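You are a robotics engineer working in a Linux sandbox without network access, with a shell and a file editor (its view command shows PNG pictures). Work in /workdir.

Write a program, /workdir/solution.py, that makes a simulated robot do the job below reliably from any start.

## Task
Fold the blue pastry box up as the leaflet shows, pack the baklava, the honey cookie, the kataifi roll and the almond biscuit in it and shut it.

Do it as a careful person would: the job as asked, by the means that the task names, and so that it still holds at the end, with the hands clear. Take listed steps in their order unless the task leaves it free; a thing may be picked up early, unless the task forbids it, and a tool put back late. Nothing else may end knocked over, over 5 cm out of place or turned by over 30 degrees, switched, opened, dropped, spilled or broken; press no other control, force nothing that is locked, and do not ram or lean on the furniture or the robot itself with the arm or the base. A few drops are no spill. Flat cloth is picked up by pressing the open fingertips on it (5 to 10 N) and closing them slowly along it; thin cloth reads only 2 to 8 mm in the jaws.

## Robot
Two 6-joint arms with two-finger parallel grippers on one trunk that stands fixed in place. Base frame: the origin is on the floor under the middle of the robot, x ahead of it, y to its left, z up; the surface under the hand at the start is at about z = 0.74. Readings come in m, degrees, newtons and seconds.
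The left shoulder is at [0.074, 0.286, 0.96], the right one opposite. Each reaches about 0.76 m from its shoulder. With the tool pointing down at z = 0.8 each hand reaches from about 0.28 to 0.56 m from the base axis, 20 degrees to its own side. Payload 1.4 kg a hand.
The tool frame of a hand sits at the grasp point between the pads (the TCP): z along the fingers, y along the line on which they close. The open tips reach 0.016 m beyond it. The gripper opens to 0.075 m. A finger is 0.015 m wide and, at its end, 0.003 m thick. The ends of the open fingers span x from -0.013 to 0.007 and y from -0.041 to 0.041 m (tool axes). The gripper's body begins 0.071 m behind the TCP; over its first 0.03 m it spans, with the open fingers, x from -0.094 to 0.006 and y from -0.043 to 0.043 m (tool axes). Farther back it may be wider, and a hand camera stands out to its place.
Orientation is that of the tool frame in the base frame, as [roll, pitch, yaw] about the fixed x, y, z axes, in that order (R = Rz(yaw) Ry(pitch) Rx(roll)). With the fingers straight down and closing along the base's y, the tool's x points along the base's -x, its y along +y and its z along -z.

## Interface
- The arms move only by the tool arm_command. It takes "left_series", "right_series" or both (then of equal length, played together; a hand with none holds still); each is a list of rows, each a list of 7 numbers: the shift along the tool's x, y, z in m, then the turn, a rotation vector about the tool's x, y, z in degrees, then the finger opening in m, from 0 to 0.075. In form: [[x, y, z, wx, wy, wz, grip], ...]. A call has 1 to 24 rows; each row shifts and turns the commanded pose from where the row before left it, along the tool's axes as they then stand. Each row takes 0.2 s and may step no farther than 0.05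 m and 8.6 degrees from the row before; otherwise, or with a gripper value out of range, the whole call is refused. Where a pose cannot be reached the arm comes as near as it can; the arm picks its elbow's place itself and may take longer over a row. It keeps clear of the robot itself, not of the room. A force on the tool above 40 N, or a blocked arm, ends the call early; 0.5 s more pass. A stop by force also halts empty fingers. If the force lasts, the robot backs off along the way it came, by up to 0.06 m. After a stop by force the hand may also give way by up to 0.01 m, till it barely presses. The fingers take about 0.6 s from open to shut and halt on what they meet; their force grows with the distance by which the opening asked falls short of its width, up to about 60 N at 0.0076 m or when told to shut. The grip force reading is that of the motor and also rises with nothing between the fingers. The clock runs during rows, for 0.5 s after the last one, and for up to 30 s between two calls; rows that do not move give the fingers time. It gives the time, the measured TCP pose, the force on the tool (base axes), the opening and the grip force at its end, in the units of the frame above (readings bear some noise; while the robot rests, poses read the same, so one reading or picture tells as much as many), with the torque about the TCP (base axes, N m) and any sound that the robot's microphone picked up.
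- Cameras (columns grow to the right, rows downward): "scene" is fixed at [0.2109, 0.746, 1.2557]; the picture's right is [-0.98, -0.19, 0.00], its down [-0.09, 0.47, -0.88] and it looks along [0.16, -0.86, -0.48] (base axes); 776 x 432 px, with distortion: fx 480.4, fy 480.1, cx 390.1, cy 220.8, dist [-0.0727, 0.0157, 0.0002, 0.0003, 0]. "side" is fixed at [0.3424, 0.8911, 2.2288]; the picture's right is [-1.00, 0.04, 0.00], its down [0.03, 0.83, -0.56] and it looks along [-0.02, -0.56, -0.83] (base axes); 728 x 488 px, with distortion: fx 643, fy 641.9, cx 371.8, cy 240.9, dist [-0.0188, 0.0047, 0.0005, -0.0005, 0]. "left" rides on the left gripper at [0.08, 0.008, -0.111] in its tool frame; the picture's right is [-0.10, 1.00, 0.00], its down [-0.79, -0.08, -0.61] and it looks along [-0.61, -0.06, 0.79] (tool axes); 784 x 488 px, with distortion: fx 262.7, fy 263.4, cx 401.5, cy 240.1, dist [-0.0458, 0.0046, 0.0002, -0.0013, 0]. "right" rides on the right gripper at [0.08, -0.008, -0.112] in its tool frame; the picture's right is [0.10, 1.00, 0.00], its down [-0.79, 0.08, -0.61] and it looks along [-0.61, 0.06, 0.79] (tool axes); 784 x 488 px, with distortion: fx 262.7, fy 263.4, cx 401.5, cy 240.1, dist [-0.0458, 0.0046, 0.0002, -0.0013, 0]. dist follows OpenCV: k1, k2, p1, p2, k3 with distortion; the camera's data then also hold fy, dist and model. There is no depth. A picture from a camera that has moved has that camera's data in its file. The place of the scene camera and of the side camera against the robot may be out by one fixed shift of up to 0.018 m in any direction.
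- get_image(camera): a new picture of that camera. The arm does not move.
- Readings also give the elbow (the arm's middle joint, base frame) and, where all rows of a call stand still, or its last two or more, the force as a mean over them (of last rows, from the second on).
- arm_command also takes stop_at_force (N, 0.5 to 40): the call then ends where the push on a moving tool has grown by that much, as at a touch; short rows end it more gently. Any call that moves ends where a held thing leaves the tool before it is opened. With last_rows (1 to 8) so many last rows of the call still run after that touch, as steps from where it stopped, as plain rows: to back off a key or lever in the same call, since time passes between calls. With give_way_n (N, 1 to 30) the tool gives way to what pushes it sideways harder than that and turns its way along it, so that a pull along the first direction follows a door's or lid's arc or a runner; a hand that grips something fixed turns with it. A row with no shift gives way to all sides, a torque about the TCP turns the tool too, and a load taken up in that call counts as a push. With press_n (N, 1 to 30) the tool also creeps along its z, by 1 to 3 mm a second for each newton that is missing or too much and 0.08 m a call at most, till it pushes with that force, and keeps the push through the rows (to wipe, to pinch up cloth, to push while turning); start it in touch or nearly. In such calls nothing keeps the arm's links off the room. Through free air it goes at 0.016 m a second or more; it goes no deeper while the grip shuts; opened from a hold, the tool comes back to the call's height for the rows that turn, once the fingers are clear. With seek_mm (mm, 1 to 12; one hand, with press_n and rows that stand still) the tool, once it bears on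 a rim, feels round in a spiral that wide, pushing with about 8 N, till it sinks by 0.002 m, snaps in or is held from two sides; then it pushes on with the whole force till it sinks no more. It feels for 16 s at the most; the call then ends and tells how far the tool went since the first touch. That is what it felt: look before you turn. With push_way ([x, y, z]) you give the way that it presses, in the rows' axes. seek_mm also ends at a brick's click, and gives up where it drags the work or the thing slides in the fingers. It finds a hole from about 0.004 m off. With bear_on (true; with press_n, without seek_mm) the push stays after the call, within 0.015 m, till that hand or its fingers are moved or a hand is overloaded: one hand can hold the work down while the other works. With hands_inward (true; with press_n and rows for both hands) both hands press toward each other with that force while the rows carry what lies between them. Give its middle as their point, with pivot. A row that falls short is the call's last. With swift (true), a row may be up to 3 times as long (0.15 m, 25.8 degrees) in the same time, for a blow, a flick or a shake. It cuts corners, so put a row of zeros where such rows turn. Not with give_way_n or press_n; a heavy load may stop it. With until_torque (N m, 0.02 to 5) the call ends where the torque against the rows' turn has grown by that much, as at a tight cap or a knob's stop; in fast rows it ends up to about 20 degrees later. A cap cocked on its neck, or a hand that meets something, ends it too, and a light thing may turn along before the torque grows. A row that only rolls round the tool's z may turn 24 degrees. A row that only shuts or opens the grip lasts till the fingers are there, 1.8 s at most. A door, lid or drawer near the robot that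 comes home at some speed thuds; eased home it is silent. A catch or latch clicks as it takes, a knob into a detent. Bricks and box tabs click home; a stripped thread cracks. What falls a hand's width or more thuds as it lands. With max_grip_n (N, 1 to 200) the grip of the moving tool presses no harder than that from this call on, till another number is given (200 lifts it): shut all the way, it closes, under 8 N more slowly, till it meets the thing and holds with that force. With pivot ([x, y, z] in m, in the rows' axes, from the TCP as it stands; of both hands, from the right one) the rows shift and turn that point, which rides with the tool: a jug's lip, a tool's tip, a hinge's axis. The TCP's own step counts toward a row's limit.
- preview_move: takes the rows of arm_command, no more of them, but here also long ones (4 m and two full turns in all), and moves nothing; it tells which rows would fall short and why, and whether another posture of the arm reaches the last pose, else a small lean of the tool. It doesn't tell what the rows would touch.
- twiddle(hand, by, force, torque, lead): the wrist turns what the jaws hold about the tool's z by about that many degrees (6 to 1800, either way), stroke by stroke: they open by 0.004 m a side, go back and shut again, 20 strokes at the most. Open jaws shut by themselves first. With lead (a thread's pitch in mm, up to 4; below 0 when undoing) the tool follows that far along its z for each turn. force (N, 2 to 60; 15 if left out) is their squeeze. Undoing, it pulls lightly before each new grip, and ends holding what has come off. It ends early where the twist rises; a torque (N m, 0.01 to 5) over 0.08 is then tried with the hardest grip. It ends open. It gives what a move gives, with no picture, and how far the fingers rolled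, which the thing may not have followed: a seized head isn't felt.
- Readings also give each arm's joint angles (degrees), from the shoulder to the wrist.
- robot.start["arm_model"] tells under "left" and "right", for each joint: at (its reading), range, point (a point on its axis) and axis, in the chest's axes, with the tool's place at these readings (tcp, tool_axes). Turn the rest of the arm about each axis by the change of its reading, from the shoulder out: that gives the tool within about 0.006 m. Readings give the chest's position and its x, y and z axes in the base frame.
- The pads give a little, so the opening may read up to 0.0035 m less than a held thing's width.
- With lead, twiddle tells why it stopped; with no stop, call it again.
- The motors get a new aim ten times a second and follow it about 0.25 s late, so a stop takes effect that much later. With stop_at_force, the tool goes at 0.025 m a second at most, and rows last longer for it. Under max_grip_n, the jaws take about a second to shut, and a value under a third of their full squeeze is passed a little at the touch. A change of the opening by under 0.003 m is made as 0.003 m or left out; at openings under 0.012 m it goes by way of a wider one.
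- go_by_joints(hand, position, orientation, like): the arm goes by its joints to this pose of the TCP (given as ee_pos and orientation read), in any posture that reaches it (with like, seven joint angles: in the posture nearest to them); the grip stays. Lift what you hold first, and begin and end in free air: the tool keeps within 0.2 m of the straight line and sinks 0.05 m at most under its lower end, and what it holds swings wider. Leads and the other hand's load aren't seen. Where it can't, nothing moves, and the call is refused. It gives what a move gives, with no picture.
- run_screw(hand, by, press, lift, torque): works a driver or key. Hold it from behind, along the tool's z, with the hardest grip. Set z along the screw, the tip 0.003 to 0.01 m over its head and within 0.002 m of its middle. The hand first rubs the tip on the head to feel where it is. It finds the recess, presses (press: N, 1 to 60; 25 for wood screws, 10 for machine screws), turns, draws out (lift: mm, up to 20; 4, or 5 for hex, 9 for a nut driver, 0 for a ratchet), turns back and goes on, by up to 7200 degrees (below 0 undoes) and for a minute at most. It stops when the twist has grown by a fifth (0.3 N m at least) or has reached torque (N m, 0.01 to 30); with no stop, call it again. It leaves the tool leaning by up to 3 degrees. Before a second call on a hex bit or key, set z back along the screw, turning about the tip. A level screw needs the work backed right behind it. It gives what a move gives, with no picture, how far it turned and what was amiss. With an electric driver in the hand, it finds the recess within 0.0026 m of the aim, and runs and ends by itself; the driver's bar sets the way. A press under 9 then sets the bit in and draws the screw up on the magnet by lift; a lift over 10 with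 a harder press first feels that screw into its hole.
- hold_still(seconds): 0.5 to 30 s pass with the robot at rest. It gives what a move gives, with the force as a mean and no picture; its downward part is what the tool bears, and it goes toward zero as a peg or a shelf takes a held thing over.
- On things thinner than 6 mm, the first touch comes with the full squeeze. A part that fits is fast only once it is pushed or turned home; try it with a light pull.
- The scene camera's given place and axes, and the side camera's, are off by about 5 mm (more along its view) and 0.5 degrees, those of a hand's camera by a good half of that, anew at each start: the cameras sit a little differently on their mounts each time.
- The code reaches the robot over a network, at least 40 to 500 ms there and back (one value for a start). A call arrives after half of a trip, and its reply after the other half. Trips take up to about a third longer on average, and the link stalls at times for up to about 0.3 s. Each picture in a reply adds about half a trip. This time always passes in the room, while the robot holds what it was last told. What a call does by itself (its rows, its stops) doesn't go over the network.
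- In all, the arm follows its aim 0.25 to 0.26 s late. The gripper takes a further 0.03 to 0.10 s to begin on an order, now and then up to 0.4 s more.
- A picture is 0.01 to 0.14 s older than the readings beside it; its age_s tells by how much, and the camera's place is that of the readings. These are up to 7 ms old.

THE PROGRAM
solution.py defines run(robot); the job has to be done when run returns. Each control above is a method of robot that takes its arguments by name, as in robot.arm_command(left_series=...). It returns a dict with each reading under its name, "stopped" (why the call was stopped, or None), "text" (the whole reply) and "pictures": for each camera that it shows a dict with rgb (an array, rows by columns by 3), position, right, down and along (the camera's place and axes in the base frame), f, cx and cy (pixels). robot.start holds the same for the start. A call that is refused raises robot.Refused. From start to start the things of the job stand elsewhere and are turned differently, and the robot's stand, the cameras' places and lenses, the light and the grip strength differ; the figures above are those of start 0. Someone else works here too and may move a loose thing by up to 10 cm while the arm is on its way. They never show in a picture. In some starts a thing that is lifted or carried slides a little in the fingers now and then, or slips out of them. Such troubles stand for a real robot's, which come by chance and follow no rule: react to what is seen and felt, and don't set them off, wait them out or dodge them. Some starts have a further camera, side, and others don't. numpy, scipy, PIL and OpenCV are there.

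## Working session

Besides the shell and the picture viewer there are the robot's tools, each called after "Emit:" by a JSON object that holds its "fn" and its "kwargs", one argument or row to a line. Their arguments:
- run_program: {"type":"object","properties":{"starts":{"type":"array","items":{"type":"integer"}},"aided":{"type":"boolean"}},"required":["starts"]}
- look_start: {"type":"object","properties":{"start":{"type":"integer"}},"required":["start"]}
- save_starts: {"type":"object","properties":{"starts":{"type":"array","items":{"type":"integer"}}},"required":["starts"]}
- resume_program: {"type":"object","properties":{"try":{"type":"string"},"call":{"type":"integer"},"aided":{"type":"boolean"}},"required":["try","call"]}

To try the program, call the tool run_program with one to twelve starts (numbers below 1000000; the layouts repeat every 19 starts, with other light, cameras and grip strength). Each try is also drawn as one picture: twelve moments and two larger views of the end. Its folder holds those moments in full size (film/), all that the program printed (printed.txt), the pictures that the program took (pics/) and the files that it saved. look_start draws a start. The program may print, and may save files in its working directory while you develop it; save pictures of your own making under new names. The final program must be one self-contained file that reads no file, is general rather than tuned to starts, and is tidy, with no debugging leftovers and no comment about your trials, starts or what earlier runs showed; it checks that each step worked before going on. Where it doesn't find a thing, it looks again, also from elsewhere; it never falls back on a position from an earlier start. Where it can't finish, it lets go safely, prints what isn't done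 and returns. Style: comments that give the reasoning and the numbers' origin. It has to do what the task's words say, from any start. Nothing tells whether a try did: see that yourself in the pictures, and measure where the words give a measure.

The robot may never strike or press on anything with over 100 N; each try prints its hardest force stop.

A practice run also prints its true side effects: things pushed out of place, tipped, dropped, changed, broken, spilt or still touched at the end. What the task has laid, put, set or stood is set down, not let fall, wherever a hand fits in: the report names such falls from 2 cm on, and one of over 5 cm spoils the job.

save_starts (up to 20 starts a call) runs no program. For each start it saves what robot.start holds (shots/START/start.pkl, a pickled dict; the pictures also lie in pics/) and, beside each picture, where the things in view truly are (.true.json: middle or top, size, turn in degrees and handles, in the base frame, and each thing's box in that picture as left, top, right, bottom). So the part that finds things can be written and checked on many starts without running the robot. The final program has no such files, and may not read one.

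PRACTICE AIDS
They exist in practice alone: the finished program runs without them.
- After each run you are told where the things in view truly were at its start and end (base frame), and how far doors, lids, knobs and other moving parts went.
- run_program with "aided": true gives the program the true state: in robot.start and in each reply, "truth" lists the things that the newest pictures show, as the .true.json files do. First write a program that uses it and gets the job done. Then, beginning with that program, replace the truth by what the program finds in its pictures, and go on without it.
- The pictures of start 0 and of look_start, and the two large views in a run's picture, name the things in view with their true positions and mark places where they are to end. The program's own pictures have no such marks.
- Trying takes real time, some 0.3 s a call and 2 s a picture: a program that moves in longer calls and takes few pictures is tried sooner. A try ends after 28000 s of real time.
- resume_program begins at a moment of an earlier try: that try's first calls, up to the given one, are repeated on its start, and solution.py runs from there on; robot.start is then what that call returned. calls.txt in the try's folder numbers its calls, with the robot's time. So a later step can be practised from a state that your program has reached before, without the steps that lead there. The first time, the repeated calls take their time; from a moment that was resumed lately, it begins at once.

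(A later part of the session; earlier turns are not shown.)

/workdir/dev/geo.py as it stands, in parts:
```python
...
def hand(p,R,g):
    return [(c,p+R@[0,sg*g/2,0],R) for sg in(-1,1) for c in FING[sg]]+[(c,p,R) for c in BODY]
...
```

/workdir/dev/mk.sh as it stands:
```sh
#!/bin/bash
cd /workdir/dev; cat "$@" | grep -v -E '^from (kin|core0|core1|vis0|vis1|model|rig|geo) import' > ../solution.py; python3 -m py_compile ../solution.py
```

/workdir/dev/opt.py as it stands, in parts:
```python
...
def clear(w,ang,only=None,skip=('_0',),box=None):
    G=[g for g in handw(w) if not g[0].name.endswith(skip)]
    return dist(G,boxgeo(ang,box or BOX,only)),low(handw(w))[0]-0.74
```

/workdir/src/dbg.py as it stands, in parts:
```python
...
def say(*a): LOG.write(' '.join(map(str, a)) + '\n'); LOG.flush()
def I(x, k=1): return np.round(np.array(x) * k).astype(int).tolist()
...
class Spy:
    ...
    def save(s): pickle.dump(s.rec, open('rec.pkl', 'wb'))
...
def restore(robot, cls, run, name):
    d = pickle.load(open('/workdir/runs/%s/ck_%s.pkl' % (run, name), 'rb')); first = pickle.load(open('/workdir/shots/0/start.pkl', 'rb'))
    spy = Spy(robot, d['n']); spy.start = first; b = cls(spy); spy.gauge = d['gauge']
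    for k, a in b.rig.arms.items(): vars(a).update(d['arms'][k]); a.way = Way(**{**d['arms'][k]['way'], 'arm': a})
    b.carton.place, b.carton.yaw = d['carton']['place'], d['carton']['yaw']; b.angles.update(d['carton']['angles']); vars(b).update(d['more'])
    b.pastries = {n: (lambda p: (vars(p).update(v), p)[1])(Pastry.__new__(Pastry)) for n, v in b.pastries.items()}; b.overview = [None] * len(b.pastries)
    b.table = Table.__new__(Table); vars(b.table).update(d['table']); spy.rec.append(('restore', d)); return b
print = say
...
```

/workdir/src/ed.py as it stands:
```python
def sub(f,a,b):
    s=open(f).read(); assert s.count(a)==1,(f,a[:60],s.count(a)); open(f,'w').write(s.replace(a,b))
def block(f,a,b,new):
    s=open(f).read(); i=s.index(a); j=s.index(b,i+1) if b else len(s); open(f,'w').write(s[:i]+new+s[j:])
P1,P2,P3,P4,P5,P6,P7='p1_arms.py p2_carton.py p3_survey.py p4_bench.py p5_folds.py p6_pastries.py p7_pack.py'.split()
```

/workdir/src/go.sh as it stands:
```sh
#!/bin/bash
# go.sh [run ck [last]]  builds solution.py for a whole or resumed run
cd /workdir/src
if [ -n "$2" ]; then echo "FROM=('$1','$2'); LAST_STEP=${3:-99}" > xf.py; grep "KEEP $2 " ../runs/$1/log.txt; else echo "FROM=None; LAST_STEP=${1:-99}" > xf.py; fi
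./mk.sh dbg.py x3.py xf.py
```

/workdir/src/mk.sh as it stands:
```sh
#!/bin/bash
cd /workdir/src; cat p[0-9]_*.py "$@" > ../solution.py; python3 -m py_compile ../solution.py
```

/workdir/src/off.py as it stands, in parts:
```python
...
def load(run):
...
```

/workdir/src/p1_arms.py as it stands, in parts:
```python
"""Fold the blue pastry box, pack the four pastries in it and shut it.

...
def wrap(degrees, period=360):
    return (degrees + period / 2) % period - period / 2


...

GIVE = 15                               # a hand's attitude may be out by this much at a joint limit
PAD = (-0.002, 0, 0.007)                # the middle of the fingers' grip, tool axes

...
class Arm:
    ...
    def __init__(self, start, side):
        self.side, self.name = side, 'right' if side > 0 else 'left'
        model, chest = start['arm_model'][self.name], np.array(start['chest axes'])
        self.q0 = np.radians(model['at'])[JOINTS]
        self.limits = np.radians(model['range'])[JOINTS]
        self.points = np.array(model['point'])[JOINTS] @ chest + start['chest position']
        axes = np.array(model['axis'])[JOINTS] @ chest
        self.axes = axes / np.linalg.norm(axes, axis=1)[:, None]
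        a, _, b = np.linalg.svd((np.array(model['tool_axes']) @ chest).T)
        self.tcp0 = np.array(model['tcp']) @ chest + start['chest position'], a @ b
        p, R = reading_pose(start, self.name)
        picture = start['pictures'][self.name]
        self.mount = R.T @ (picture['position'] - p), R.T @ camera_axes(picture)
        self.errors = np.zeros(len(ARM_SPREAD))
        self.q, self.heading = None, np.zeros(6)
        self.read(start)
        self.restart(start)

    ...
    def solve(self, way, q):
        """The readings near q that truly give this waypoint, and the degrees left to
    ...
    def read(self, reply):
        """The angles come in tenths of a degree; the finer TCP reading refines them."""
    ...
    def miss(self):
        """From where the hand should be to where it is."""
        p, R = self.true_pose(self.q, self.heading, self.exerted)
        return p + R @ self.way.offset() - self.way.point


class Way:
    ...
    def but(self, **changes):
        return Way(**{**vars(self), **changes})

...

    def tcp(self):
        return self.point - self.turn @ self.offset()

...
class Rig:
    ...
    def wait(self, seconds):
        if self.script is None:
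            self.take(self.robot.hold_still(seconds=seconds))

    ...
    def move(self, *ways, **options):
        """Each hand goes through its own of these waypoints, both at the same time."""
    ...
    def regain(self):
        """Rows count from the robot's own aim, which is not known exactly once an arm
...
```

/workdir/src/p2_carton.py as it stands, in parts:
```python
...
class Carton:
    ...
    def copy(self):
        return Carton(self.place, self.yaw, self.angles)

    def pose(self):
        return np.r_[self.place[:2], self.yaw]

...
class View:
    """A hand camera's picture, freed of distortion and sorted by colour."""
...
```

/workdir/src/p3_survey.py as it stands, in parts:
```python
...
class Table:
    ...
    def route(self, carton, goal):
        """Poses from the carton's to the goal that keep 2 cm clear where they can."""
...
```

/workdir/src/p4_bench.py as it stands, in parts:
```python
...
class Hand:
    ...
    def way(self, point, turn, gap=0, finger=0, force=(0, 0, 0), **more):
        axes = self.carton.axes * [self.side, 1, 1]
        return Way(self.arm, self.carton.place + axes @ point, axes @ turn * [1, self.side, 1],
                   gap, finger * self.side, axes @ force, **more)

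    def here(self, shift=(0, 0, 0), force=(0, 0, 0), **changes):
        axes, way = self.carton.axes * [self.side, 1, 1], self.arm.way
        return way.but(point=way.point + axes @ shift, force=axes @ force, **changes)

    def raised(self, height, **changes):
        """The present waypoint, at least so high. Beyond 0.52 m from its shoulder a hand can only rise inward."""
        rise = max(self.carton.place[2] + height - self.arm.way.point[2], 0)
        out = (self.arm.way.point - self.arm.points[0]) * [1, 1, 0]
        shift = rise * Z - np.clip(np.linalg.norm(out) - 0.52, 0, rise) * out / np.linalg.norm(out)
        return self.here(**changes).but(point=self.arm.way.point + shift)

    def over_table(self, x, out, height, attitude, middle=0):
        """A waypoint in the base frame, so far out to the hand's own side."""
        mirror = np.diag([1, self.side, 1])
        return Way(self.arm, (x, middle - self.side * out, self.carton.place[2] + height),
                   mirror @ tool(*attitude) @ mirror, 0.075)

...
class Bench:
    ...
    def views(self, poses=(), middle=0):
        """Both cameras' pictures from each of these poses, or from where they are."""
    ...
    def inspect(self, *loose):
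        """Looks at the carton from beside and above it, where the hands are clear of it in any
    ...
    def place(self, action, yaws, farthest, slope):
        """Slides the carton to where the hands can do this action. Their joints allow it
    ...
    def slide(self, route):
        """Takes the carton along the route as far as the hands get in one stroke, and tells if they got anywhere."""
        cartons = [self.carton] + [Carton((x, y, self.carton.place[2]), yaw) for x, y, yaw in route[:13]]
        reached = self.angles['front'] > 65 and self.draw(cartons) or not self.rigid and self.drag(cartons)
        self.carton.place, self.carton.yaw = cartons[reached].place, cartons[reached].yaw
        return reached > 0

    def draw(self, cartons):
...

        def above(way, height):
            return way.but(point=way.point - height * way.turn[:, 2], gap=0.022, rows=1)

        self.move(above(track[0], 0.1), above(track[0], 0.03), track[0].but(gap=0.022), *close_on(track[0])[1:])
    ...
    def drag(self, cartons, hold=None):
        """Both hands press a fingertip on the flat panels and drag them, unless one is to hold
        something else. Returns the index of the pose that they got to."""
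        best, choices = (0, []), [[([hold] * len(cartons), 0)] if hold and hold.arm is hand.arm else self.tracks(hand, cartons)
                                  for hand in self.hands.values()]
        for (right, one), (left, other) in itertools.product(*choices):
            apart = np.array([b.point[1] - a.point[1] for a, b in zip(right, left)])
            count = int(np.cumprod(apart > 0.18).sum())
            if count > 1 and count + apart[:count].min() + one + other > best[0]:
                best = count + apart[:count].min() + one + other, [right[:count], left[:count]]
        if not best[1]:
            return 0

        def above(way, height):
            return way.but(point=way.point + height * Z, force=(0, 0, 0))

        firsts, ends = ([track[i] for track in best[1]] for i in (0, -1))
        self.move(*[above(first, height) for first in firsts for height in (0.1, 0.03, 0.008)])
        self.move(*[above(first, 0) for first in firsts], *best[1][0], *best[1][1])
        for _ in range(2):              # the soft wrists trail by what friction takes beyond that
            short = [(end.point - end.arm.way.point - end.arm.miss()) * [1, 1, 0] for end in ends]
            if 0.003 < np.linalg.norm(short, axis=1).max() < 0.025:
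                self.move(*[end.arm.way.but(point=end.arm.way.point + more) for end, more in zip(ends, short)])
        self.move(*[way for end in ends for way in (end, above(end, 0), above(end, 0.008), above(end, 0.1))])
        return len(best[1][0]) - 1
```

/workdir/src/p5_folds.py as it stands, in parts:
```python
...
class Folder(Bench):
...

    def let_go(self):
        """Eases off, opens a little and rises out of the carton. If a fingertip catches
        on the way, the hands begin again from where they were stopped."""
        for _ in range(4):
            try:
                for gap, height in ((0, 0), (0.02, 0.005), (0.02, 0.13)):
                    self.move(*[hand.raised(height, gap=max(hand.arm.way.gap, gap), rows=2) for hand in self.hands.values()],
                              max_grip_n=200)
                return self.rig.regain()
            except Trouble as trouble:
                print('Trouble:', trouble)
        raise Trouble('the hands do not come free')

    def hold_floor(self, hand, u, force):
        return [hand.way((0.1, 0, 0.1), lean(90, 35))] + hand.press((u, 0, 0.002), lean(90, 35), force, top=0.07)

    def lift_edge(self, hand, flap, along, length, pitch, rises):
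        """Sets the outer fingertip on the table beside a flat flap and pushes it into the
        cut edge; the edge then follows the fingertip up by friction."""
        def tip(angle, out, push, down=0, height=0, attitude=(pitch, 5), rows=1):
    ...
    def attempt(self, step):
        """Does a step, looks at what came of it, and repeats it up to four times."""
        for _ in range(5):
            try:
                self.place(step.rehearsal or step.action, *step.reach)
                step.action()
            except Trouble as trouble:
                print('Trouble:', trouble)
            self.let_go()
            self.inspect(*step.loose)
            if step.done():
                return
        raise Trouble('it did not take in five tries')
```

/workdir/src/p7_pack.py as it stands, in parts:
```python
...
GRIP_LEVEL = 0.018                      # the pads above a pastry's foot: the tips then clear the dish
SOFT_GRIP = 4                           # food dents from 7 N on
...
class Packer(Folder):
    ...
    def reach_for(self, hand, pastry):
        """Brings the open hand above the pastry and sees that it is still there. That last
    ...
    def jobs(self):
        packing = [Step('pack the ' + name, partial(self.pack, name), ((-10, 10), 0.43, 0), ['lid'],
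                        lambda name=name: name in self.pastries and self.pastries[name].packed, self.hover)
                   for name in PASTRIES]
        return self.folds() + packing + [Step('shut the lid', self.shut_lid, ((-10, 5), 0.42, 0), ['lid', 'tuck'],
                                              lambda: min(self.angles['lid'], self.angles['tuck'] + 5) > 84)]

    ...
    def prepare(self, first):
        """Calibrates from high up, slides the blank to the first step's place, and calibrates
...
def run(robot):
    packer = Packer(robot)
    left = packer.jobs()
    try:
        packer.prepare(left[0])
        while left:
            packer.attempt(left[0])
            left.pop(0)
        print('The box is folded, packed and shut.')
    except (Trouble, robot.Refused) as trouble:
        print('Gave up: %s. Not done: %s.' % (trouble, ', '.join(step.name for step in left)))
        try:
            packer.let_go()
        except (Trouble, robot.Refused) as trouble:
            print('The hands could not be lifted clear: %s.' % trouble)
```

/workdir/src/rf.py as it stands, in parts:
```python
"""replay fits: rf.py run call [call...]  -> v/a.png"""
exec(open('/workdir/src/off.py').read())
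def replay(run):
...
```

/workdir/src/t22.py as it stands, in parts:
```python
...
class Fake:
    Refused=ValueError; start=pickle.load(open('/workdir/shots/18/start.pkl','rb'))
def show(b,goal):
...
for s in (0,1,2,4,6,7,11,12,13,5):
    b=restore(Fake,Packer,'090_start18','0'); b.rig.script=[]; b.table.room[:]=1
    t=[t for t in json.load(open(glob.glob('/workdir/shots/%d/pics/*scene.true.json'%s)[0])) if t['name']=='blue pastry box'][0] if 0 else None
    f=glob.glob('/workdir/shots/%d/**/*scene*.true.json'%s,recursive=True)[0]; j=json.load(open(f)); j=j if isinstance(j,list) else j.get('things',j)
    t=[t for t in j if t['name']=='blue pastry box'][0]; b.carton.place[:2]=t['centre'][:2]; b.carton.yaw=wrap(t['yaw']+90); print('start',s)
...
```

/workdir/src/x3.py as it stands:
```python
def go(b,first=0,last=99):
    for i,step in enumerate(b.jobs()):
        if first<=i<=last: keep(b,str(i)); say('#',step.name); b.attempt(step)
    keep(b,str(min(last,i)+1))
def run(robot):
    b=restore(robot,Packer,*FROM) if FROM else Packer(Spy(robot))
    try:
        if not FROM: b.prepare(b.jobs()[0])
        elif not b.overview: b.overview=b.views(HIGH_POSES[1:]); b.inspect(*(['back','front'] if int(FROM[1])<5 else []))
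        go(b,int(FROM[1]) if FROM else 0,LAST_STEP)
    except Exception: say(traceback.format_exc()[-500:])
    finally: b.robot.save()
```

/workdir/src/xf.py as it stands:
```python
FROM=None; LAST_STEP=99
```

```bash
cd /workdir/src && cat t26.py; python3 t26.py 093; python3 t26.py 094; python3 - <<'E'
import pickle,numpy as np
for run,calls in (('094_start36',(17,19,21,22)),('093_start24',(331,333,351)),('093_start22',(316,318,319))):
    r=[x for x in pickle.load(open('/workdir/runs/%s/rec.pkl'%run,'rb')) if x[0] not in('fit','restore')]
    for c in calls:
        if 'left_ee_pos' in r[c][1]: print(run,c,r[c][1]['right_joint angles'],r[c][1]['left_joint angles'])
print(r[0][1]['arm_model']['right'])
E
```

```text
import pickle,sys,glob,re,numpy as np
for d in sorted(sum([glob.glob('/workdir/runs/%s_*'%a) for a in sys.argv[1:]],[])):
    rec=[r for r in pickle.load(open(d+'/rec.pkl','rb')) if r[0]!='fit']; out=[]
    for l in open(d+'/log.txt'):
        if l.startswith('# pack'): name=l.split()[3][:3]
        if l.startswith(' plan'): plan=l.split()
        m=re.match(r' find1 (\d+)',l)
        if m:
            n=int(m.group(1)); h=list(rec[n][1]['pictures'])[0]
            if abs(rec[n-1][1][h+'_ee_pos'][1])>0.2 and rec[n+2][0]!='get_image' and rec[n+2][1][h+'_gripper_width']<0.05:
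                out.append('%s:%s'%(name,'/'.join('%.0f'%(r[h+'_gripper_width']*1e3) for k,r in rec[n+2:n+6] if k!='get_image')))
    print(d[-10:],*out)
93_start22 bak:30/30/30/30 hon:37/32/32/32 kat:38/27/27/27 alm:40/32/32/32
93_start24 bak:37/31/31/31
93_start26 bak:30/30/30/30 hon:32/32/32/32 kat:28/28/28/28 alm:31/31/31/31
93_start27
93_start28 bak:42/31/31/31 hon:32/32/32/32 kat:41/27/27/27 alm:31/31/31/31
93_start29 bak:30/30/30/30 hon:41/31/31/31 kat:27/27/28/27 alm:32/32/32/32
94_start30 bak:32/30/30/30 hon:40/32/32/32 kat:28/28/28/28 alm:41/32/32/32
94_start31 bak:42/31/31/31 hon:38/31/31/31 kat:40/27/26/26 alm:39/32/32/32
94_start32
94_start33 bak:40/30/30/30 hon:41/32/32/32 kat:41/27/27/26 kat:40/27/26/26 alm:41/31/31/31
94_start34 bak:40/30/30/30 hon:40/32/32/32 kat:40/29/26/26 alm:31/31/31/31
94_start35 bak:30/30/30/30 hon:32/32/32/32 kat:40/26/26/26 alm:41/31/31/31
94_start36
94_start43 bak:40/31/31/31 hon:34/32/32/32 kat:41/27/27/27 alm:37/32/32/32
094_start36 17 [12.9, 43.4, 0.0, 93.5, 36.7, 77.4, -78.8] [26.7, 58.7, 0.0, 63.3, 52.4, 80.3, -59.0]
094_start36 19 [24.5, 75.4, 0.0, 28.8, 62.0, 77.7, -66.8] [21.9, 35.4, 0.0, 111.5, 30.1, 79.5, -63.3]
094_start36 21 [25.1, 74.8, 0.0, 32.3, 59.7, 76.6, -66.7] [21.8, 37.6, 0.0, 108.1, 36.6, 79.1, -63.4]
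094_start36 22 [24.7, 69.5, 0.0, 25.5, 72.1, 77.3, -66.5] [21.6, 24.4, 0.0, 102.4, 49.7, 79.9, -63.7]
093_start24 331 [18.8, 18.1, 0.0, 91.8, 62.2, 92.4, 17.5] [-3.0, 79.0, 0.0, 17.7, 66.7, 112.8, 50.2]
093_start24 333 [18.8, 18.1, 0.0, 91.8, 62.2, 92.4, 17.5] [-3.1, 68.9, 0.0, 16.1, 70.8, 112.9, 49.0]
093_start24 351 [18.9, 17.9, 0.0, 92.0, 62.2, 92.5, 17.5] [-2.5, 79.5, 0.0, 19.1, 67.6, 115.8, 63.2]
093_start22 316 [17.2, 17.6, 0.0, 93.7, 66.4, 92.3, 17.3] [-9.2, 70.3, 0.0, 33.7, 46.0, 83.3, -8.5]
093_start22 318 [17.2, 17.6, 0.0, 93.7, 66.4, 92.3, 17.3] [-9.4, 70.7, 0.0, 16.8, 61.4, 83.2, -8.3]
093_start22 319 [17.2, 17.6, 0.0, 93.7, 66.4, 92.3, 17.3] [-9.4, 55.5, 0.0, 34.8, 70.2, 95.1, 20.5]
{'at': [40.54, 9.48, 0.0, 89.31, 80.96, 89.63, 40.27], 'range': [[-148.0, 173.0], [-88.0, 118.0], [0.0, 0.0], [2.0, 175.0], [-88.0, 88.0], [2.0, 178.0], [-118.0, 118.0]], 'point': [[0.06, -0.3, -0.0409], [0.0752, -0.287, 0.0], [0.0752, -0.287, 0.0], [0.1082, -0.2587, 0.2604], [0.2992, -0.0954, 0.2822], [0.3295, -0.0695, 0.2084], [0.2994, -0.0949, 0.1729]], 'axis': [[0.0, 0.0, 1.0], [-0.65, 0.76, 0.0], [0.0, 0.0, 0.0], [-0.65, 0.76, 0.0], [-0.65, 0.76, 0.0], [-0.7599, -0.65, -0.0042], [-0.001, 0.0076, -1.0]], 'slides': [False, False, False, False, False, False, False], 'tcp': [0.2553, -0.0941, 0.042], 'tool_axes': [[-1.0, -0.0047, 0.0009], [-0.0047, 1.0, 0.0076], [-0.001, 0.0076, -1.0]]}
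```

```bash
cd /workdir/src && python3 - <<'E'
from ed import *
sub(P1,'''        self.points = np.array(model['point'])''','''        self.limits[2, 0] = np.radians(38)      # with a straighter elbow, friction reads as up to 40 N
        self.points = np.array(model['point'])''')
sub(P1,'''    def tcp(self):
        return''','''    def lifted(self, height, **changes):
        """So much higher, without a push. Beyond 0.5 m from its shoulder, a hand can only rise inward."""
        out = (self.point - self.arm.points[0]) * [1, 1, 0]
        inward = np.clip(np.linalg.norm(out) - 0.5, 0, max(height - 0.03, 0))
        return self.but(point=self.point + height * Z - inward * out / np.linalg.norm(out), force=(0, 0, 0), **changes)

    def tcp(self):
        return''')
block(P4,'    def raised(','    def over_table','''    def raised(self, height, **changes):
        """The present waypoint, at least so high above the table."""
        return self.arm.way.lifted(max(self.carton.place[2] + height - self.arm.way.point[2], 0), **changes)

''')
block(P4,'''
        def above(way, height):
            return way.but(point=way.point + height * Z, force=(0, 0, 0))''','        for _ in range(2):              # the soft','''        firsts, ends = ([track[i] for track in best[1]] for i in (0, -1))
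        self.move(*[first.lifted(height) for first in firsts for height in (0.1, 0.03, 0.008)])
        self.move(*[first.lifted(0) for first in firsts], *best[1][0], *best[1][1])
''')
sub(P4,"self.move(*[way for end in ends for way in (end, above(end, 0), above(end, 0.008), above(end, 0.1))])",
       "self.move(*ends, *[end.lifted(height) for end in ends for height in (0, 0.008, 0.03, 0.1)])")
block(P5,'    def let_go(self):','    def hold_floor','''    def let_go(self):
        """Eases off, opens a little and rises out of the carton."""
        for gap, height in ((0, 0), (0.02, 0.005), (0.02, 0.13)):
            self.move(*[hand.raised(height, gap=max(hand.arm.way.gap, gap), rows=2) for hand in self.hands.values()],
                      max_grip_n=200)
        self.rig.regain()

    def with_free_hands(self, action, *arguments):
        """Lets go and does the action; if either is stopped, it begins again, up to three times."""
        for tries_left in (3, 2, 1, 0):
            try:
                self.let_go()
                return action(*arguments)
            except Trouble as trouble:
                print('Trouble:', trouble)
                if not tries_left:
                    raise

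''')
sub(P5,'''            self.let_go()
            self.inspect(*step.loose)
''','''            self.with_free_hands(self.inspect, *step.loose)
''')
sub(P7,"packer.prepare(left[0])","packer.with_free_hands(packer.prepare, left[0])")
sub('x3.py',"b.prepare(b.jobs()[0])","b.with_free_hands(b.prepare,b.jobs()[0])")
E
cat off.py | head -8; cat > t30.py <<'E'
exec(open('/workdir/src/off.py').read())
class Fake:
    Refused=ValueError; start=pickle.load(open('/workdir/shots/18/start.pkl','rb'))
M=[]; _t=trace
def trace(arm,ways):
    p,m=_t(arm,ways); M.append((round(m),round(np.degrees(min(q[2] for _,q in p))))); return p,m
def show(b,goal):
    r=b.table.route(b.carton,np.array(goal)); c0=b.carton.copy(); M.clear(); ok=b.slide(r); m=min(M) if M else None
    M.clear(); b.views=lambda poses,mid:[b.move(*[h.over_table(*p,mid) for h in b.hands.values()]) for p in poses]
    x, middle = max(b.carton.place[0] - 0.04, 0.3), np.clip(b.carton.place[1], -0.1, 0.1); b.views([(x + 0.05, 0.21, 0.18, (60, 10, 0)), (x, 0.19, 0.18, (0, 5, 0))],middle)
    return ok,'%s%s%s'%(I(b.carton.pose()*[1e3,1e3,1]),m,min(M))
for s in range(19):
    b=restore(Fake,Packer,'090_start18','0'); b.rig.script=[]; b.table.room[:]=1
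    f=glob.glob('/workdir/shots/%d/**/*scene*.true.json'%s,recursive=True)[0]; j=json.load(open(f)); j=j if isinstance(j,list) else j.get('things',j)
    t=[t for t in j if t['name']=='blue pastry box'][0]; b.carton.place[:2]=t['centre'][:2]; b.carton.yaw=wrap(t['yaw']+90); out=[I(b.carton.pose()*[1e3,1e3,1])]
    for k in range(6):
        ok,txt=show(b,(0.39 if s not in(0,1,4) else 0.29,0,0)); out.append(txt)
        if not ok or abs(b.carton.yaw)<3 and abs(b.carton.place[1])<0.01: break
    sys.stdout.write('%d %s\n'%(s,' '.join(map(str,out)).replace(', ',',')))
E
./go.sh; time python3 t30.py
```

```text
"""offline helpers: replay the pictures of a run"""
import os,sys,glob,json; os.makedirs('/tmp/dry',exist_ok=True); os.chdir('/tmp/dry')
exec(''.join(open(f).read() for f in sorted(glob.glob('/workdir/src/p[0-9]_*.py'))+['/workdir/src/dbg.py']))
from PIL import Image
del print
def load(run):
    d='/workdir/runs/'+run; rec=pickle.load(open(d+'/rec.pkl','rb'))
    class R: start=rec[0][1]
0 [270,-106,-1] [290,0,0](6,75)(11,82)
1 [255,116,-26] [290,0,0](0,71)(6,79)
2 [499,70,151] [390,0,85](-4,44)(1,54) [390,0,25](-5,39)(0,51) [390,0,0](1,14)(14,61)
3 [409,10,-35] [390,0,0](3,16)(7,78)
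4 [271,35,28] [290,0,0](0,71)(6,79)
5 [398,-65,17] [390,0,0](1,14)(14,61)
6 [348,141,-157] [390,10,-90](-3,75)(6,77) [390,0,-25](-2,40)(5,54) [390,0,0](3,74)(7,78)
7 [431,-13,-161] [390,0,-100](-7,52)(-2,60) [390,0,-40](-8,46)(-3,58) [390,0,0](-1,66)(7,78)
8 [280,101,10] [390,0,0](-2,73)(1,75)
9 [332,25,-19] [390,0,0](-1,49)(5,60)
10 [402,-79,-13] [390,0,0](6,16)(17,92)
11 [373,66,153] [390,0,90](-2,52)(4,61) [390,0,25](-5,39)(0,51) [390,0,0](1,14)(14,61)
12 [355,-88,163] [390,0,105](-8,58)(-4,67) [390,0,45](-9,53)(-5,65) [390,0,0](-2,73)(1,75)
13 [529,-63,-171] [410,0,-110](-5,59)(-1,63) [390,0,-45](-5,56)(-1,62) [390,0,0](-2,65)(7,78)
14 [413,-104,21] [390,0,0](17,60)(17,92)
15 [432,101,12] [390,0,0](3,14)(17,92)
16 [383,16,27] [390,0,0](1,14)(14,61)
17 [398,-48,-35] [390,0,0](1,14)(17,92)
18 [408,-43,-7] [390,0,0](6,16)(17,92)
real	1m17.681s
user	1m16.975s
sys	0m0.819s
```

```bash
cd /workdir/src && python3 - <<'E'
from ed import *
sub('dbg.py',"vars(a).update(d['arms'][k]); a.way","vars(a).update(d['arms'][k]); a.limits[2, 0] = ELBOW; a.way")
sub(P1,"self.limits[2, 0] = np.radians(38)      # with a straighter elbow, friction reads as up to 40 N","self.limits[2, 0] = ELBOW")
sub(P1,"PAD = (-0.002","ELBOW = np.radians(38)                  # with a straighter elbow, its friction reads as up to 40 N\nPAD = (-0.002")
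E
./go.sh; time python3 t30.py
```

```text
0 [270,-106,-1] [290,0,0](6,75)(11,82)
1 [255,116,-26] [290,0,0](0,71)(6,79)
2 [499,70,151] [390,0,85](-4,44)(1,54) [390,0,25](-19,41)(0,51) [390,0,0](-1,49)(5,60)
3 [409,10,-35] [390,0,0](-2,65)(7,78)
4 [271,35,28] [290,0,0](0,71)(6,79)
5 [398,-65,17] [390,0,0](-1,49)(5,60)
6 [348,141,-157] [390,10,-90](-3,75)(6,77) [390,0,-25](-2,41)(5,54) [390,0,0](1,42)(7,78)
7 [431,-13,-161] [390,0,-100](-7,52)(-2,60) [390,0,-40](-8,46)(-3,58) [390,0,0](-1,66)(7,78)
8 [280,101,10] [390,0,0](-2,73)(1,75)
9 [332,25,-19] [390,0,0](-1,49)(5,60)
10 [402,-79,-13] [390,0,0](-4,47)(7,78)
11 [373,66,153] [390,0,90](-2,52)(4,61) [390,0,25](-19,41)(0,51) [390,0,0](-1,49)(5,60)
12 [355,-88,163] [390,0,105](-8,58)(-4,67) [390,0,45](-9,53)(-5,65) [390,0,0](-2,73)(1,75)
13 [529,-63,-171] [410,0,-110](-5,59)(-1,63) [390,0,-45](-5,56)(-1,62) [390,0,0](-2,65)(7,78)
14 [413,-104,21] [390,0,0](17,60)(17,92)
15 [432,101,12] [390,0,0](-3,79)(1,75)
16 [383,16,27] [390,0,0](-2,73)(1,75)
17 [398,-48,-35] [390,0,0](-3,55)(7,78)
18 [408,-43,-7] [390,0,0](2,43)(11,64)
real	1m4.572s
user	1m4.143s
sys	0m0.563s
```

```bash
cd /workdir/src && cat > t31.py <<'E'
exec(open('/workdir/src/off.py').read())
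class Fake:
    Refused=ValueError; start=pickle.load(open('/workdir/shots/18/start.pkl','rb'))
_t=trace
def trace(arm,ways):
    p,m=_t(arm,ways)
    if m<-9:
        for w,q in p: print(arm.name,I(w.point,1e3),I(np.degrees(q)),round(arm.solve(w,q)[1]))
    return p,m
b=restore(Fake,Packer,'090_start18','0'); b.rig.script=[]; b.table.room[:]=1
b.carton.place[:2]=0.39,0; b.carton.yaw=85
b.move(*[h.over_table(0.35, 0.19, 0.18, (0, 5, 0),0) for h in b.hands.values()])
b.slide(b.table.route(b.carton,np.array((0.39,0,0))))
E
python3 t31.py
```

```text
left [502, 151, 741] [18, 72, 42, 79, 76, -76] 1
left [502, 151, 741] [18, 72, 42, 79, 76, -76] 1
left [502, 151, 741] [18, 72, 42, 79, 76, -76] 1
left [502, 151, 741] [18, 72, 42, 79, 76, -76] 1
left [502, 151, 741] [18, 72, 42, 79, 76, -76] 1
left [502, 151, 745] [18, 71, 42, 80, 76, -76] 1
left [502, 151, 749] [18, 71, 41, 80, 76, -76] 0
left [502, 151, 760] [18, 70, 41, 82, 76, -76] 0
left [502, 151, 771] [18, 69, 41, 83, 76, -76] 0
left [502, 151, 806] [18, 65, 41, 85, 77, -73] -4
left [502, 151, 841] [19, 60, 41, 85, 81, -63] -19
```

```bash
cd /workdir/src && sed -i 's/^GIVE = 15  /GIVE = 30  /' p1_arms.py && cat > x7.py <<'E'

def run(robot):
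    b=restore(robot,Packer,*FROM)
    try:
        name='kataifi roll'; pastry=b.pastries[name]; hand=b.hands[-1 if pastry.place[1]>0 else 1]; arm=hand.arm
        say(b.robot.truth.get(name))
        for level in (0.021,0.018,0.015,0.012,0.009):
            beside,above,grip,pitch=b.reach_for(hand,pastry); pastry.doubted=False
            grip.point[2]+=level-GRIP_LEVEL
            b.move(grip.but(point=grip.point+0.012*Z,rows=1),grip,max_grip_n=SOFT_GRIP); f0=arm.force.copy()
            b.move(grip.but(gap=0,rows=1),grip.but(gap=0)); b.wait(1.5); w=[arm.width]; m=arm.miss()
            b.move(grip.but(point=grip.point+0.025*Z,gap=0,rows=3)); w.append(arm.width); View(b.rig,arm); t=b.robot.truth[name]; z0=t['centre'][2]
            b.wait(4); w.append(arm.width); View(b.rig,arm); t=b.robot.truth[name]
            say('level',level,'F',f0,'miss',I(m,1e3),'w',np.round(np.array(w)*1e3,1),'squeeze',arm.squeeze,'z',z0,t['centre'][2],t.get('tilt'),t.get('size'))
            b.move(grip.but(point=grip.point+0.002*Z,gap=0,rows=4)); b.move(hand.here(gap=0.05),hand.here(gap=0.05,rows=3)); b.move(above)
    except Exception: say(traceback.format_exc()[-700:])
    finally: b.robot.save()
E
./go.sh 094_start33 11; ./mk.sh dbg.py x3.py xf.py x7.py
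```

```text
KEEP 11 342 t=530
```

Emit:
{"fn": "resume_program", "kwargs": {
  "try": "094_start33",
  "call": 342,
  "aided": true
}}

```text
start 33: the program ran to its end; ended at 629 s after 65 calls; force stops 0; side effects: none; picture: runs/095_start33/film.png
truly, at the start (base frame, m): blue pastry box middle [0.413, -0.104, 0.741], turned -69.0 degrees; baklava middle [0.424, 0.279, 0.759], turned -76.0 degrees; blue pastry box inside top [0.417, -0.103, 0.742], turned -69.0 degrees; honey cookie middle [0.499, 0.293, 0.759], turned -83.0 degrees; kataifi roll middle [0.409, -0.474, 0.759], turned -52.0 degrees; almond biscuit middle [0.465, -0.422, 0.759], turned -45.0 degrees; brass thumb nut middle [0.32, 0.535, 0.752], turned -90.0 degrees; hopper lid middle [0.49, 0.505, 0.754], turned 0.0 degrees; brass thumb nut middle [0.32, 0.6, 0.752], turned -90.0 degrees; blue pastry box front wall middle [0.34, -0.132, 0.741], turned to 0.0 degrees (shut 90.0, open 0.0); blue pastry box right front ear middle [0.385, -0.245, 0.741], turned to -0.0 degrees (shut 90.0, open 0.0); white batter hopper middle [0.515, 0.59, 0.768], turned 0.0 degrees; oblong sweet dish middle [0.462, 0.286, 0.745], turned -80.0 degrees; blue pastry box left front ear middle [0.298, -0.018, 0.741], turned to -0.0 degrees (shut 90.0, open 0.0); blue pastry box right outer wall middle [0.458, -0.222, 0.741], turned to 0.0 degrees (shut 90.0, open 0.0); blue pastry box right wall top middle [0.468, -0.247, 0.741], turned to 0.0 degrees (shut 90.0, open 0.0)
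truly, at the end (base frame, m): blue pastry box middle [0.406, -0.016, 0.741], turned -88.0 degrees; baklava middle [0.42, 0.004, 0.756], turned 1.0 degrees; blue pastry box inside top [0.409, -0.016, 0.742], turned -88.0 degrees; honey cookie middle [0.389, 0.046, 0.756], turned -178.0 degrees; kataifi roll middle [0.398, -0.475, 0.759], turned -54.0 degrees; almond biscuit middle [0.465, -0.422, 0.759], turned -45.0 degrees; oblong sweet dish middle [0.437, -0.448, 0.745], turned -47.0 degrees; blue pastry box left lid wing middle [0.467, 0.076, 0.847], turned to 97.8 degrees (shut 90.0, open 0.0); blue pastry box left wall top middle [0.402, 0.083, 0.791], turned to 89.2 degrees (shut 90.0, open 0.0); blue pastry box left outer wall middle [0.402, 0.085, 0.766], turned to 89.5 degrees (shut 90.0, open 0.0); blue pastry box left front ear middle [0.371, 0.081, 0.765], turned to 89.5 degrees (shut 90.0, open 0.0); blue pastry box left inner wall middle [0.402, 0.08, 0.767], turned to 90.4 degrees (shut 90.0, open 0.0); blue pastry box left back ear middle [0.432, 0.084, 0.765], turned to 89.5 degrees (shut 90.0, open 0.0); blue pastry box tuck flap middle [0.5, -0.013, 0.901], turned to 59.2 degrees (shut 90.0, open 0.0); oblong sweet dish middle [0.462, 0.286, 0.745], turned -80.0 degrees; blue pastry box lid middle [0.485, -0.013, 0.837], turned to -28.6 degrees (shut 90.0, open 0.0)
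truly, parts that move: blue pastry box front wall turns from 90 (shut) to 0 (open) degrees: 0 at the start, 0 to 151.9 on the way, 89.6 at the end; blue pastry box right front ear turns from 90 (shut) to 0 (open) degrees: -0 at the start, -36 to 172 on the way, 89.5 at the end; blue pastry box left front ear turns from 90 (shut) to 0 (open) degrees: -0 at the start, -36 to 172 on the way, 89.5 at the end; blue pastry box right outer wall turns from 90 (shut) to 0 (open) degrees: 0 at the start, 0 to 90.5 on the way, 89.5 at the end; blue pastry box right wall top turns from 90 (shut) to 0 (open) degrees: 0 at the start, 0 to 102.6 on the way, 89.2 at the end; blue pastry box left inner wall turns from 90 (shut) to 0 (open) degrees: 0 at the start, 0 to 105.8 on the way, 90.4 at the end; blue pastry box left wall top turns from 90 (shut) to 0 (open) degrees: 0 at the start, 0 to 103 on the way, 89.2 at the end; blue pastry box left outer wall turns from 90 (shut) to 0 (open) degrees: 0 at the start, 0 to 90.5 on the way, 89.5 at the end
```

```bash
cd /workdir/runs; cat $(ls -d [0-9]* | tail -1)/log.txt | cut -c1-250
```

```text
{'name': 'kataifi roll', 'centre': [0.409, -0.474, 0.759], 'size': [0.054, 0.032, 0.028], 'yaw': -52.0, 'tilt': 0, 'foot_top_z': [0.745, 0.773]}
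 plan [411, -465] yaw -53 tool -53 pitch 28 gap 56 haz 0.00
 find1 345 kat [2, -1] 0 c0.51
level 0.021 F [-1.5  1.3  2. ] miss [-3, -1, -2] w [25.6 25.6 25.6] squeeze 6.0 z 0.783 0.783 0 [0.054, 0.032, 0.028]
 plan [411, -465] yaw -53 tool -53 pitch 28 gap 56 haz 0.00
 find1 358 kat [2, -3] 0 c0.48
level 0.018 F [ 1.  -0.5  1.3] miss [-3, 0, -3] w [26. 26. 26.] squeeze 5.5 z 0.784 0.785 1 [0.054, 0.032, 0.028]
 plan [411, -465] yaw -53 tool -53 pitch 28 gap 56 haz 0.00
 find1 371 kat [2, -2] 0 c0.51
level 0.015 F [0.1 2.4 4.3] miss [-3, -2, -2] w [26.1 26.1 26.1] squeeze 5.6 z 0.782 0.782 0 [0.054, 0.032, 0.028]
 plan [411, -465] yaw -53 tool -53 pitch 28 gap 56 haz 0.00
 find1 384 kat [1, -2] 0 c0.50
level 0.012 F [-0.5  0.6  3.6] miss [-2, -4, 1] w [25.5 25.3 25.3] squeeze 6.3 z 0.78 0.78 1 [0.054, 0.032, 0.028]
 plan [411, -465] yaw -53 tool -53 pitch 28 gap 56 haz 0.00
 find1 397 kat [1, -2] 0 c0.54
level 0.009 F [-1.5  2.6  6.8] miss [-2, -4, 4] w [25.2 24.8 24.8] squeeze 6.6 z 0.778 0.778 1 [0.054, 0.032, 0.028]
```

```bash
cd /workdir/src && python3 - <<'E'
import pickle,glob,numpy as np
for d in sorted(glob.glob('/workdir/runs/09[134]_*')):
    rec=[r for n,r in pickle.load(open(d+'/rec.pkl','rb')) if n not in('fit','restore') and 'left_ee_pos' in r]
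    v=[r[h+'_gripper_force'] for r in rec[-130:] for h in('left','right') if 0.024<r[h+'_gripper_width']<0.0335 and r[h+'_gripper_force']>1.5]
    if v: print(d[-11:],len(v),np.percentile(v,[0,50,100]))
E
grep -l -i "dent\|squash\|crush" ../runs/09*/*.txt ../runs/08*/*.txt | head; ls ../runs/094_start33
```

```text
/091_start1 15 [3.2 6.7 7. ]
/091_start2 16 [2.3  3.95 9.7 ]
/091_start4 16 [2.1  4.75 6.7 ]
/091_start6 13 [2.2 3.6 4. ]
093_start22 20 [3.3  4.05 8.2 ]
093_start24 5 [2.2 2.8 3.1]
093_start26 20 [2.3  3.95 7.1 ]
093_start27 1 [1.7 1.7 1.7]
093_start28 20 [3.2  5.35 7.  ]
093_start29 21 [2.3 5.9 6.8]
094_start30 20 [2.6  7.35 8.1 ]
094_start31 20 [4.5  5.75 8.3 ]
094_start33 23 [ 3.   5.7 19. ]
094_start34 21 [1.7 5.4 6.5]
094_start35 20 [3.6 6.9 7.8]
094_start43 20 [1.9  3.05 5.7 ]
calls.txt
ck_0.pkl
ck_1.pkl
ck_10.pkl
ck_11.pkl
ck_12.pkl
ck_13.pkl
ck_14.pkl
ck_2.pkl
ck_3.pkl
ck_4.pkl
ck_5.pkl
ck_6.pkl
ck_7.pkl
ck_8.pkl
ck_9.pkl
film
film.png
log.txt
pics
printed.txt
rec.pkl
solution.py
```

```bash
cd /workdir/src && cat > x7.py <<'E'

def run(robot):
    b=restore(robot,Packer,*FROM)
    try:
      for name,forces in (('kataifi roll',(2,3,4,6)),('almond biscuit',(2,3,4,12))):
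        pastry=b.pastries[name]; hand=b.hands[-1 if pastry.place[1]>0 else 1]; arm=hand.arm
        beside,above,grip,pitch=b.reach_for(hand,pastry); pastry.doubted=False
        for force in forces:
            b.move(grip.but(point=grip.point+0.012*Z,rows=1),grip,max_grip_n=force); t0=b.robot.clock
            b.move(grip.but(gap=0,rows=1),grip.but(gap=0)); w=[]
            for _ in range(5): b.wait(0.6); w.append((round(arm.width*1e3,1),arm.squeeze))
            b.move(grip.but(point=grip.point+0.045*Z,gap=0,rows=3)); w.append((round(arm.width*1e3,1),arm.squeeze))
            b.wait(2); View(b.rig,arm); t=b.robot.truth[name]
            say(name,force,w,t)
            b.move(grip.but(point=grip.point+0.002*Z,gap=0,rows=4)); b.move(hand.here(gap=0.05),hand.here(gap=0.05,rows=3)); b.move(above)
    except Exception: say(traceback.format_exc()[-700:])
    finally: b.robot.save()
E
./mk.sh dbg.py x3.py xf.py x7.py
```

```text
(no output)
```

Emit:
{"fn": "resume_program", "kwargs": {
  "try": "094_start33",
  "call": 342,
  "aided": true
}}

```text
start 33: the program ran to its end; ended at 667 s after 110 calls; force stops 0; side effects: none; picture: runs/096_start33/film.png
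truly, at the start (base frame, m): blue pastry box middle [0.413, -0.104, 0.741], turned -69.0 degrees; baklava middle [0.424, 0.279, 0.759], turned -76.0 degrees; blue pastry box inside top [0.417, -0.103, 0.742], turned -69.0 degrees; honey cookie middle [0.499, 0.293, 0.759], turned -83.0 degrees; kataifi roll middle [0.409, -0.474, 0.759], turned -52.0 degrees; almond biscuit middle [0.465, -0.422, 0.759], turned -45.0 degrees; brass thumb nut middle [0.32, 0.535, 0.752], turned -90.0 degrees; hopper lid middle [0.49, 0.505, 0.754], turned 0.0 degrees; brass thumb nut middle [0.32, 0.6, 0.752], turned -90.0 degrees; blue pastry box front wall middle [0.34, -0.132, 0.741], turned to 0.0 degrees (shut 90.0, open 0.0); blue pastry box right front ear middle [0.385, -0.245, 0.741], turned to -0.0 degrees (shut 90.0, open 0.0); white batter hopper middle [0.515, 0.59, 0.768], turned 0.0 degrees; oblong sweet dish middle [0.462, 0.286, 0.745], turned -80.0 degrees; blue pastry box left front ear middle [0.298, -0.018, 0.741], turned to -0.0 degrees (shut 90.0, open 0.0); blue pastry box right outer wall middle [0.458, -0.222, 0.741], turned to 0.0 degrees (shut 90.0, open 0.0); blue pastry box right wall top middle [0.468, -0.247, 0.741], turned to 0.0 degrees (shut 90.0, open 0.0)
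truly, at the end (base frame, m): blue pastry box middle [0.406, -0.016, 0.741], turned -88.0 degrees; baklava middle [0.42, 0.004, 0.756], turned 1.0 degrees; blue pastry box inside top [0.409, -0.016, 0.742], turned -88.0 degrees; honey cookie middle [0.389, 0.046, 0.756], turned -178.0 degrees; kataifi roll middle [0.407, -0.476, 0.759], turned -54.0 degrees; almond biscuit middle [0.463, -0.425, 0.759], turned -50.0 degrees; oblong sweet dish middle [0.437, -0.448, 0.745], turned -47.0 degrees; blue pastry box left lid wing middle [0.467, 0.076, 0.847], turned to 97.8 degrees (shut 90.0, open 0.0); blue pastry box left wall top middle [0.402, 0.083, 0.791], turned to 89.2 degrees (shut 90.0, open 0.0); blue pastry box left outer wall middle [0.402, 0.085, 0.766], turned to 89.5 degrees (shut 90.0, open 0.0); blue pastry box tuck flap middle [0.5, -0.013, 0.901], turned to 59.2 degrees (shut 90.0, open 0.0); oblong sweet dish middle [0.462, 0.286, 0.745], turned -80.0 degrees; blue pastry box lid middle [0.485, -0.013, 0.837], turned to -28.6 degrees (shut 90.0, open 0.0); blue pastry box front wall middle [0.352, -0.018, 0.766], turned to 89.6 degrees (shut 90.0, open 0.0); blue pastry box back wall middle [0.459, -0.014, 0.766], turned to 89.2 degrees (shut 90.0, open 0.0); blue pastry box right outer wall middle [0.409, -0.117, 0.766], turned to 89.5 degrees (shut 90.0, open 0.0)
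truly, parts that move: blue pastry box front wall turns from 90 (shut) to 0 (open) degrees: 0 at the start, 0 to 89.6 on the way, 89.6 at the end; blue pastry box right front ear turns from 90 (shut) to 0 (open) degrees: -0 at the start, -0 to -0 on the way, -0 at the end; blue pastry box left front ear turns from 90 (shut) to 0 (open) degrees: -0 at the start, -0 to -0 on the way, -0 at the end; blue pastry box right outer wall turns from 90 (shut) to 0 (open) degrees: 0 at the start, 0 to 89.5 on the way, 89.5 at the end; blue pastry box right wall top turns from 90 (shut) to 0 (open) degrees: 0 at the start, 0 to 89.2 on the way, 89.2 at the end; blue pastry box left lid wing turns from 90 (shut) to 0 (open) degrees: 97.8 at the start, 97.8 to 97.8 on the way, 97.8 at the end; blue pastry box left wall top turns from 90 (shut) to 0 (open) degrees: 89.2 at the start, 89.2 to 89.2 on the way, 89.2 at the end; blue pastry box right lid wing turns from 90 (shut) to 0 (open) degrees: 96.4 at the start, 96.4 to 96.4 on the way, 96.4 at the end
```

```bash
cd /workdir/runs; cat $(ls -d [0-9]* | tail -1)/log.txt | cut -c1-330
```

```text
 plan [411, -465] yaw -53 tool -53 pitch 28 gap 56 haz 0.00
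 find1 345 kat [2, -1] 0 c0.50
kataifi roll 2 [(29.4, 1.1), (29.4, 1.2), (29.4, 1.6), (29.4, 1.3), (29.4, 1.6), (29.4, 2.2)] {'name': 'kataifi roll', 'centre': [0.407, -0.474, 0.803], 'size': [0.054, 0.032, 0.028], 'yaw': -54.0, 'tilt': 0, 'foot_top_z': [0.789, 0.818]}
kataifi roll 3 [(29.0, 2.0), (29.0, 1.3), (29.0, 2.5), (29.0, 1.7), (29.0, 1.1), (30.3, 8.8)] {'name': 'kataifi roll', 'centre': [0.408, -0.475, 0.789], 'size': [0.054, 0.032, 0.028], 'yaw': -54.0, 'tilt': 1, 'foot_top_z': [0.775, 0.804]}
kataifi roll 4 [(29.3, 1.6), (26.2, 5.5), (26.2, 5.1), (26.2, 5.9), (26.2, 5.2), (26.2, 5.8)] {'name': 'kataifi roll', 'centre': [0.408, -0.477, 0.803], 'size': [0.054, 0.032, 0.028], 'yaw': -54.0, 'tilt': 1, 'foot_top_z': [0.789, 0.818]}
kataifi roll 6 [(26.8, 4.2), (26.8, 4.7), (26.8, 4.6), (26.8, 4.2), (26.8, 4.5), (26.8, 4.6)] {'name': 'kataifi roll', 'centre': [0.407, -0.476, 0.804], 'size': [0.054, 0.032, 0.028], 'yaw': -54.0, 'tilt': 1, 'foot_top_z': [0.79, 0.819]}
 plan [465, -413] yaw -49 tool -49 pitch 28 gap 56 haz 0.00
 find1 400 alm [0, -1] -5 c0.39
almond biscuit 2 [(32.5, 1.0), (32.5, 1.5), (31.3, 13.5), (31.5, 5.8), (31.5, 6.1), (31.5, 5.9)] {'name': 'almond biscuit', 'centre': [0.461, -0.425, 0.804], 'size': [0.054, 0.032, 0.028], 'yaw': -50.0, 'tilt': 0, 'foot_top_z': [0.79, 0.818]}
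almond biscuit 3 [(31.0, 3.8), (31.3, 6.6), (31.3, 6.1), (31.3, 6.3), (31.3, 6.5), (31.3, 6.7)] {'name': 'almond biscuit', 'centre': [0.463, -0.424, 0.803], 'size': [0.054, 0.032, 0.028], 'yaw': -50.0, 'tilt': 0, 'foot_top_z': [0.789, 0.818]}
almond biscuit 4 [(31.5, 5.8), (31.5, 5.9), (31.5, 5.6), (31.5, 6.5), (31.5, 5.6), (31.5, 6.3)] {'name': 'almond biscuit', 'centre': [0.462, -0.424, 0.802], 'size': [0.054, 0.032, 0.028], 'yaw': -50.0, 'tilt': 1, 'foot_top_z': [0.787, 0.816]}
almond biscuit 12 [(31.2, 11.1), (31.2, 11.1), (31.2, 10.7), (31.2, 11.3), (31.2, 11.3), (31.8, 0.5)] {'name': 'almond biscuit', 'centre': [0.462, -0.425, 0.803], 'size': [0.054, 0.032, 0.028], 'yaw': -50.0, 'tilt': 1, 'foot_top_z': [0.789, 0.818]}
```

```bash
cd /workdir/src && sed -i "s/(('kataifi roll',(2,3,4,6)),('almond biscuit',(2,3,4,12)))/(('kataifi roll',(4,12,4,30,4)),('almond biscuit',(4,30,4)))/" x7.py && ./mk.sh dbg.py x3.py xf.py x7.py
```

```text
(no output)
```

Emit:
{"fn": "resume_program", "kwargs": {
  "try": "094_start33",
  "call": 342,
  "aided": true
}}

```text
start 33: the program ran to its end; ended at 668 s after 110 calls; force stops 0; side effects: sweet kataifi roll broken; picture: runs/097_start33/film.png
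truly, at the start (base frame, m): blue pastry box middle [0.413, -0.104, 0.741], turned -69.0 degrees; baklava middle [0.424, 0.279, 0.759], turned -76.0 degrees; blue pastry box inside top [0.417, -0.103, 0.742], turned -69.0 degrees; honey cookie middle [0.499, 0.293, 0.759], turned -83.0 degrees; kataifi roll middle [0.409, -0.474, 0.759], turned -52.0 degrees; almond biscuit middle [0.465, -0.422, 0.759], turned -45.0 degrees; brass thumb nut middle [0.32, 0.535, 0.752], turned -90.0 degrees; hopper lid middle [0.49, 0.505, 0.754], turned 0.0 degrees; brass thumb nut middle [0.32, 0.6, 0.752], turned -90.0 degrees; blue pastry box front wall middle [0.34, -0.132, 0.741], turned to 0.0 degrees (shut 90.0, open 0.0); blue pastry box right front ear middle [0.385, -0.245, 0.741], turned to -0.0 degrees (shut 90.0, open 0.0); white batter hopper middle [0.515, 0.59, 0.768], turned 0.0 degrees; oblong sweet dish middle [0.462, 0.286, 0.745], turned -80.0 degrees; blue pastry box left front ear middle [0.298, -0.018, 0.741], turned to -0.0 degrees (shut 90.0, open 0.0); blue pastry box right outer wall middle [0.458, -0.222, 0.741], turned to 0.0 degrees (shut 90.0, open 0.0); blue pastry box right wall top middle [0.468, -0.247, 0.741], turned to 0.0 degrees (shut 90.0, open 0.0)
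truly, at the end (base frame, m): blue pastry box middle [0.406, -0.016, 0.741], turned -88.0 degrees; baklava middle [0.42, 0.004, 0.756], turned 1.0 degrees; blue pastry box inside top [0.409, -0.016, 0.742], turned -88.0 degrees; honey cookie middle [0.389, 0.046, 0.756], turned -178.0 degrees; kataifi roll middle [0.407, -0.475, 0.759], turned -54.0 degrees; almond biscuit middle [0.461, -0.422, 0.759], turned -50.0 degrees; oblong sweet dish middle [0.437, -0.448, 0.745], turned -47.0 degrees; blue pastry box left lid wing middle [0.467, 0.076, 0.847], turned to 97.8 degrees (shut 90.0, open 0.0); blue pastry box left wall top middle [0.402, 0.083, 0.791], turned to 89.2 degrees (shut 90.0, open 0.0); blue pastry box left outer wall middle [0.402, 0.085, 0.766], turned to 89.5 degrees (shut 90.0, open 0.0); blue pastry box tuck flap middle [0.5, -0.013, 0.901], turned to 59.2 degrees (shut 90.0, open 0.0); oblong sweet dish middle [0.462, 0.286, 0.745], turned -80.0 degrees; blue pastry box lid middle [0.485, -0.013, 0.837], turned to -28.6 degrees (shut 90.0, open 0.0); blue pastry box front wall middle [0.352, -0.018, 0.766], turned to 89.6 degrees (shut 90.0, open 0.0); blue pastry box back wall middle [0.459, -0.014, 0.766], turned to 89.2 degrees (shut 90.0, open 0.0); blue pastry box right outer wall middle [0.409, -0.117, 0.766], turned to 89.5 degrees (shut 90.0, open 0.0)
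truly, parts that move: blue pastry box front wall turns from 90 (shut) to 0 (open) degrees: 0 at the start, 0 to 89.6 on the way, 89.6 at the end; blue pastry box right front ear turns from 90 (shut) to 0 (open) degrees: -0 at the start, -0 to -0 on the way, -0 at the end; blue pastry box left front ear turns from 90 (shut) to 0 (open) degrees: -0 at the start, -0 to -0 on the way, -0 at the end; blue pastry box right outer wall turns from 90 (shut) to 0 (open) degrees: 0 at the start, 0 to 89.5 on the way, 89.5 at the end; blue pastry box right wall top turns from 90 (shut) to 0 (open) degrees: 0 at the start, 0 to 89.2 on the way, 89.2 at the end; blue pastry box left lid wing turns from 90 (shut) to 0 (open) degrees: 97.8 at the start, 97.8 to 97.8 on the way, 97.8 at the end; blue pastry box left wall top turns from 90 (shut) to 0 (open) degrees: 89.2 at the start, 89.2 to 89.2 on the way, 89.2 at the end; blue pastry box right lid wing turns from 90 (shut) to 0 (open) degrees: 96.4 at the start, 96.4 to 96.4 on the way, 96.4 at the end
```

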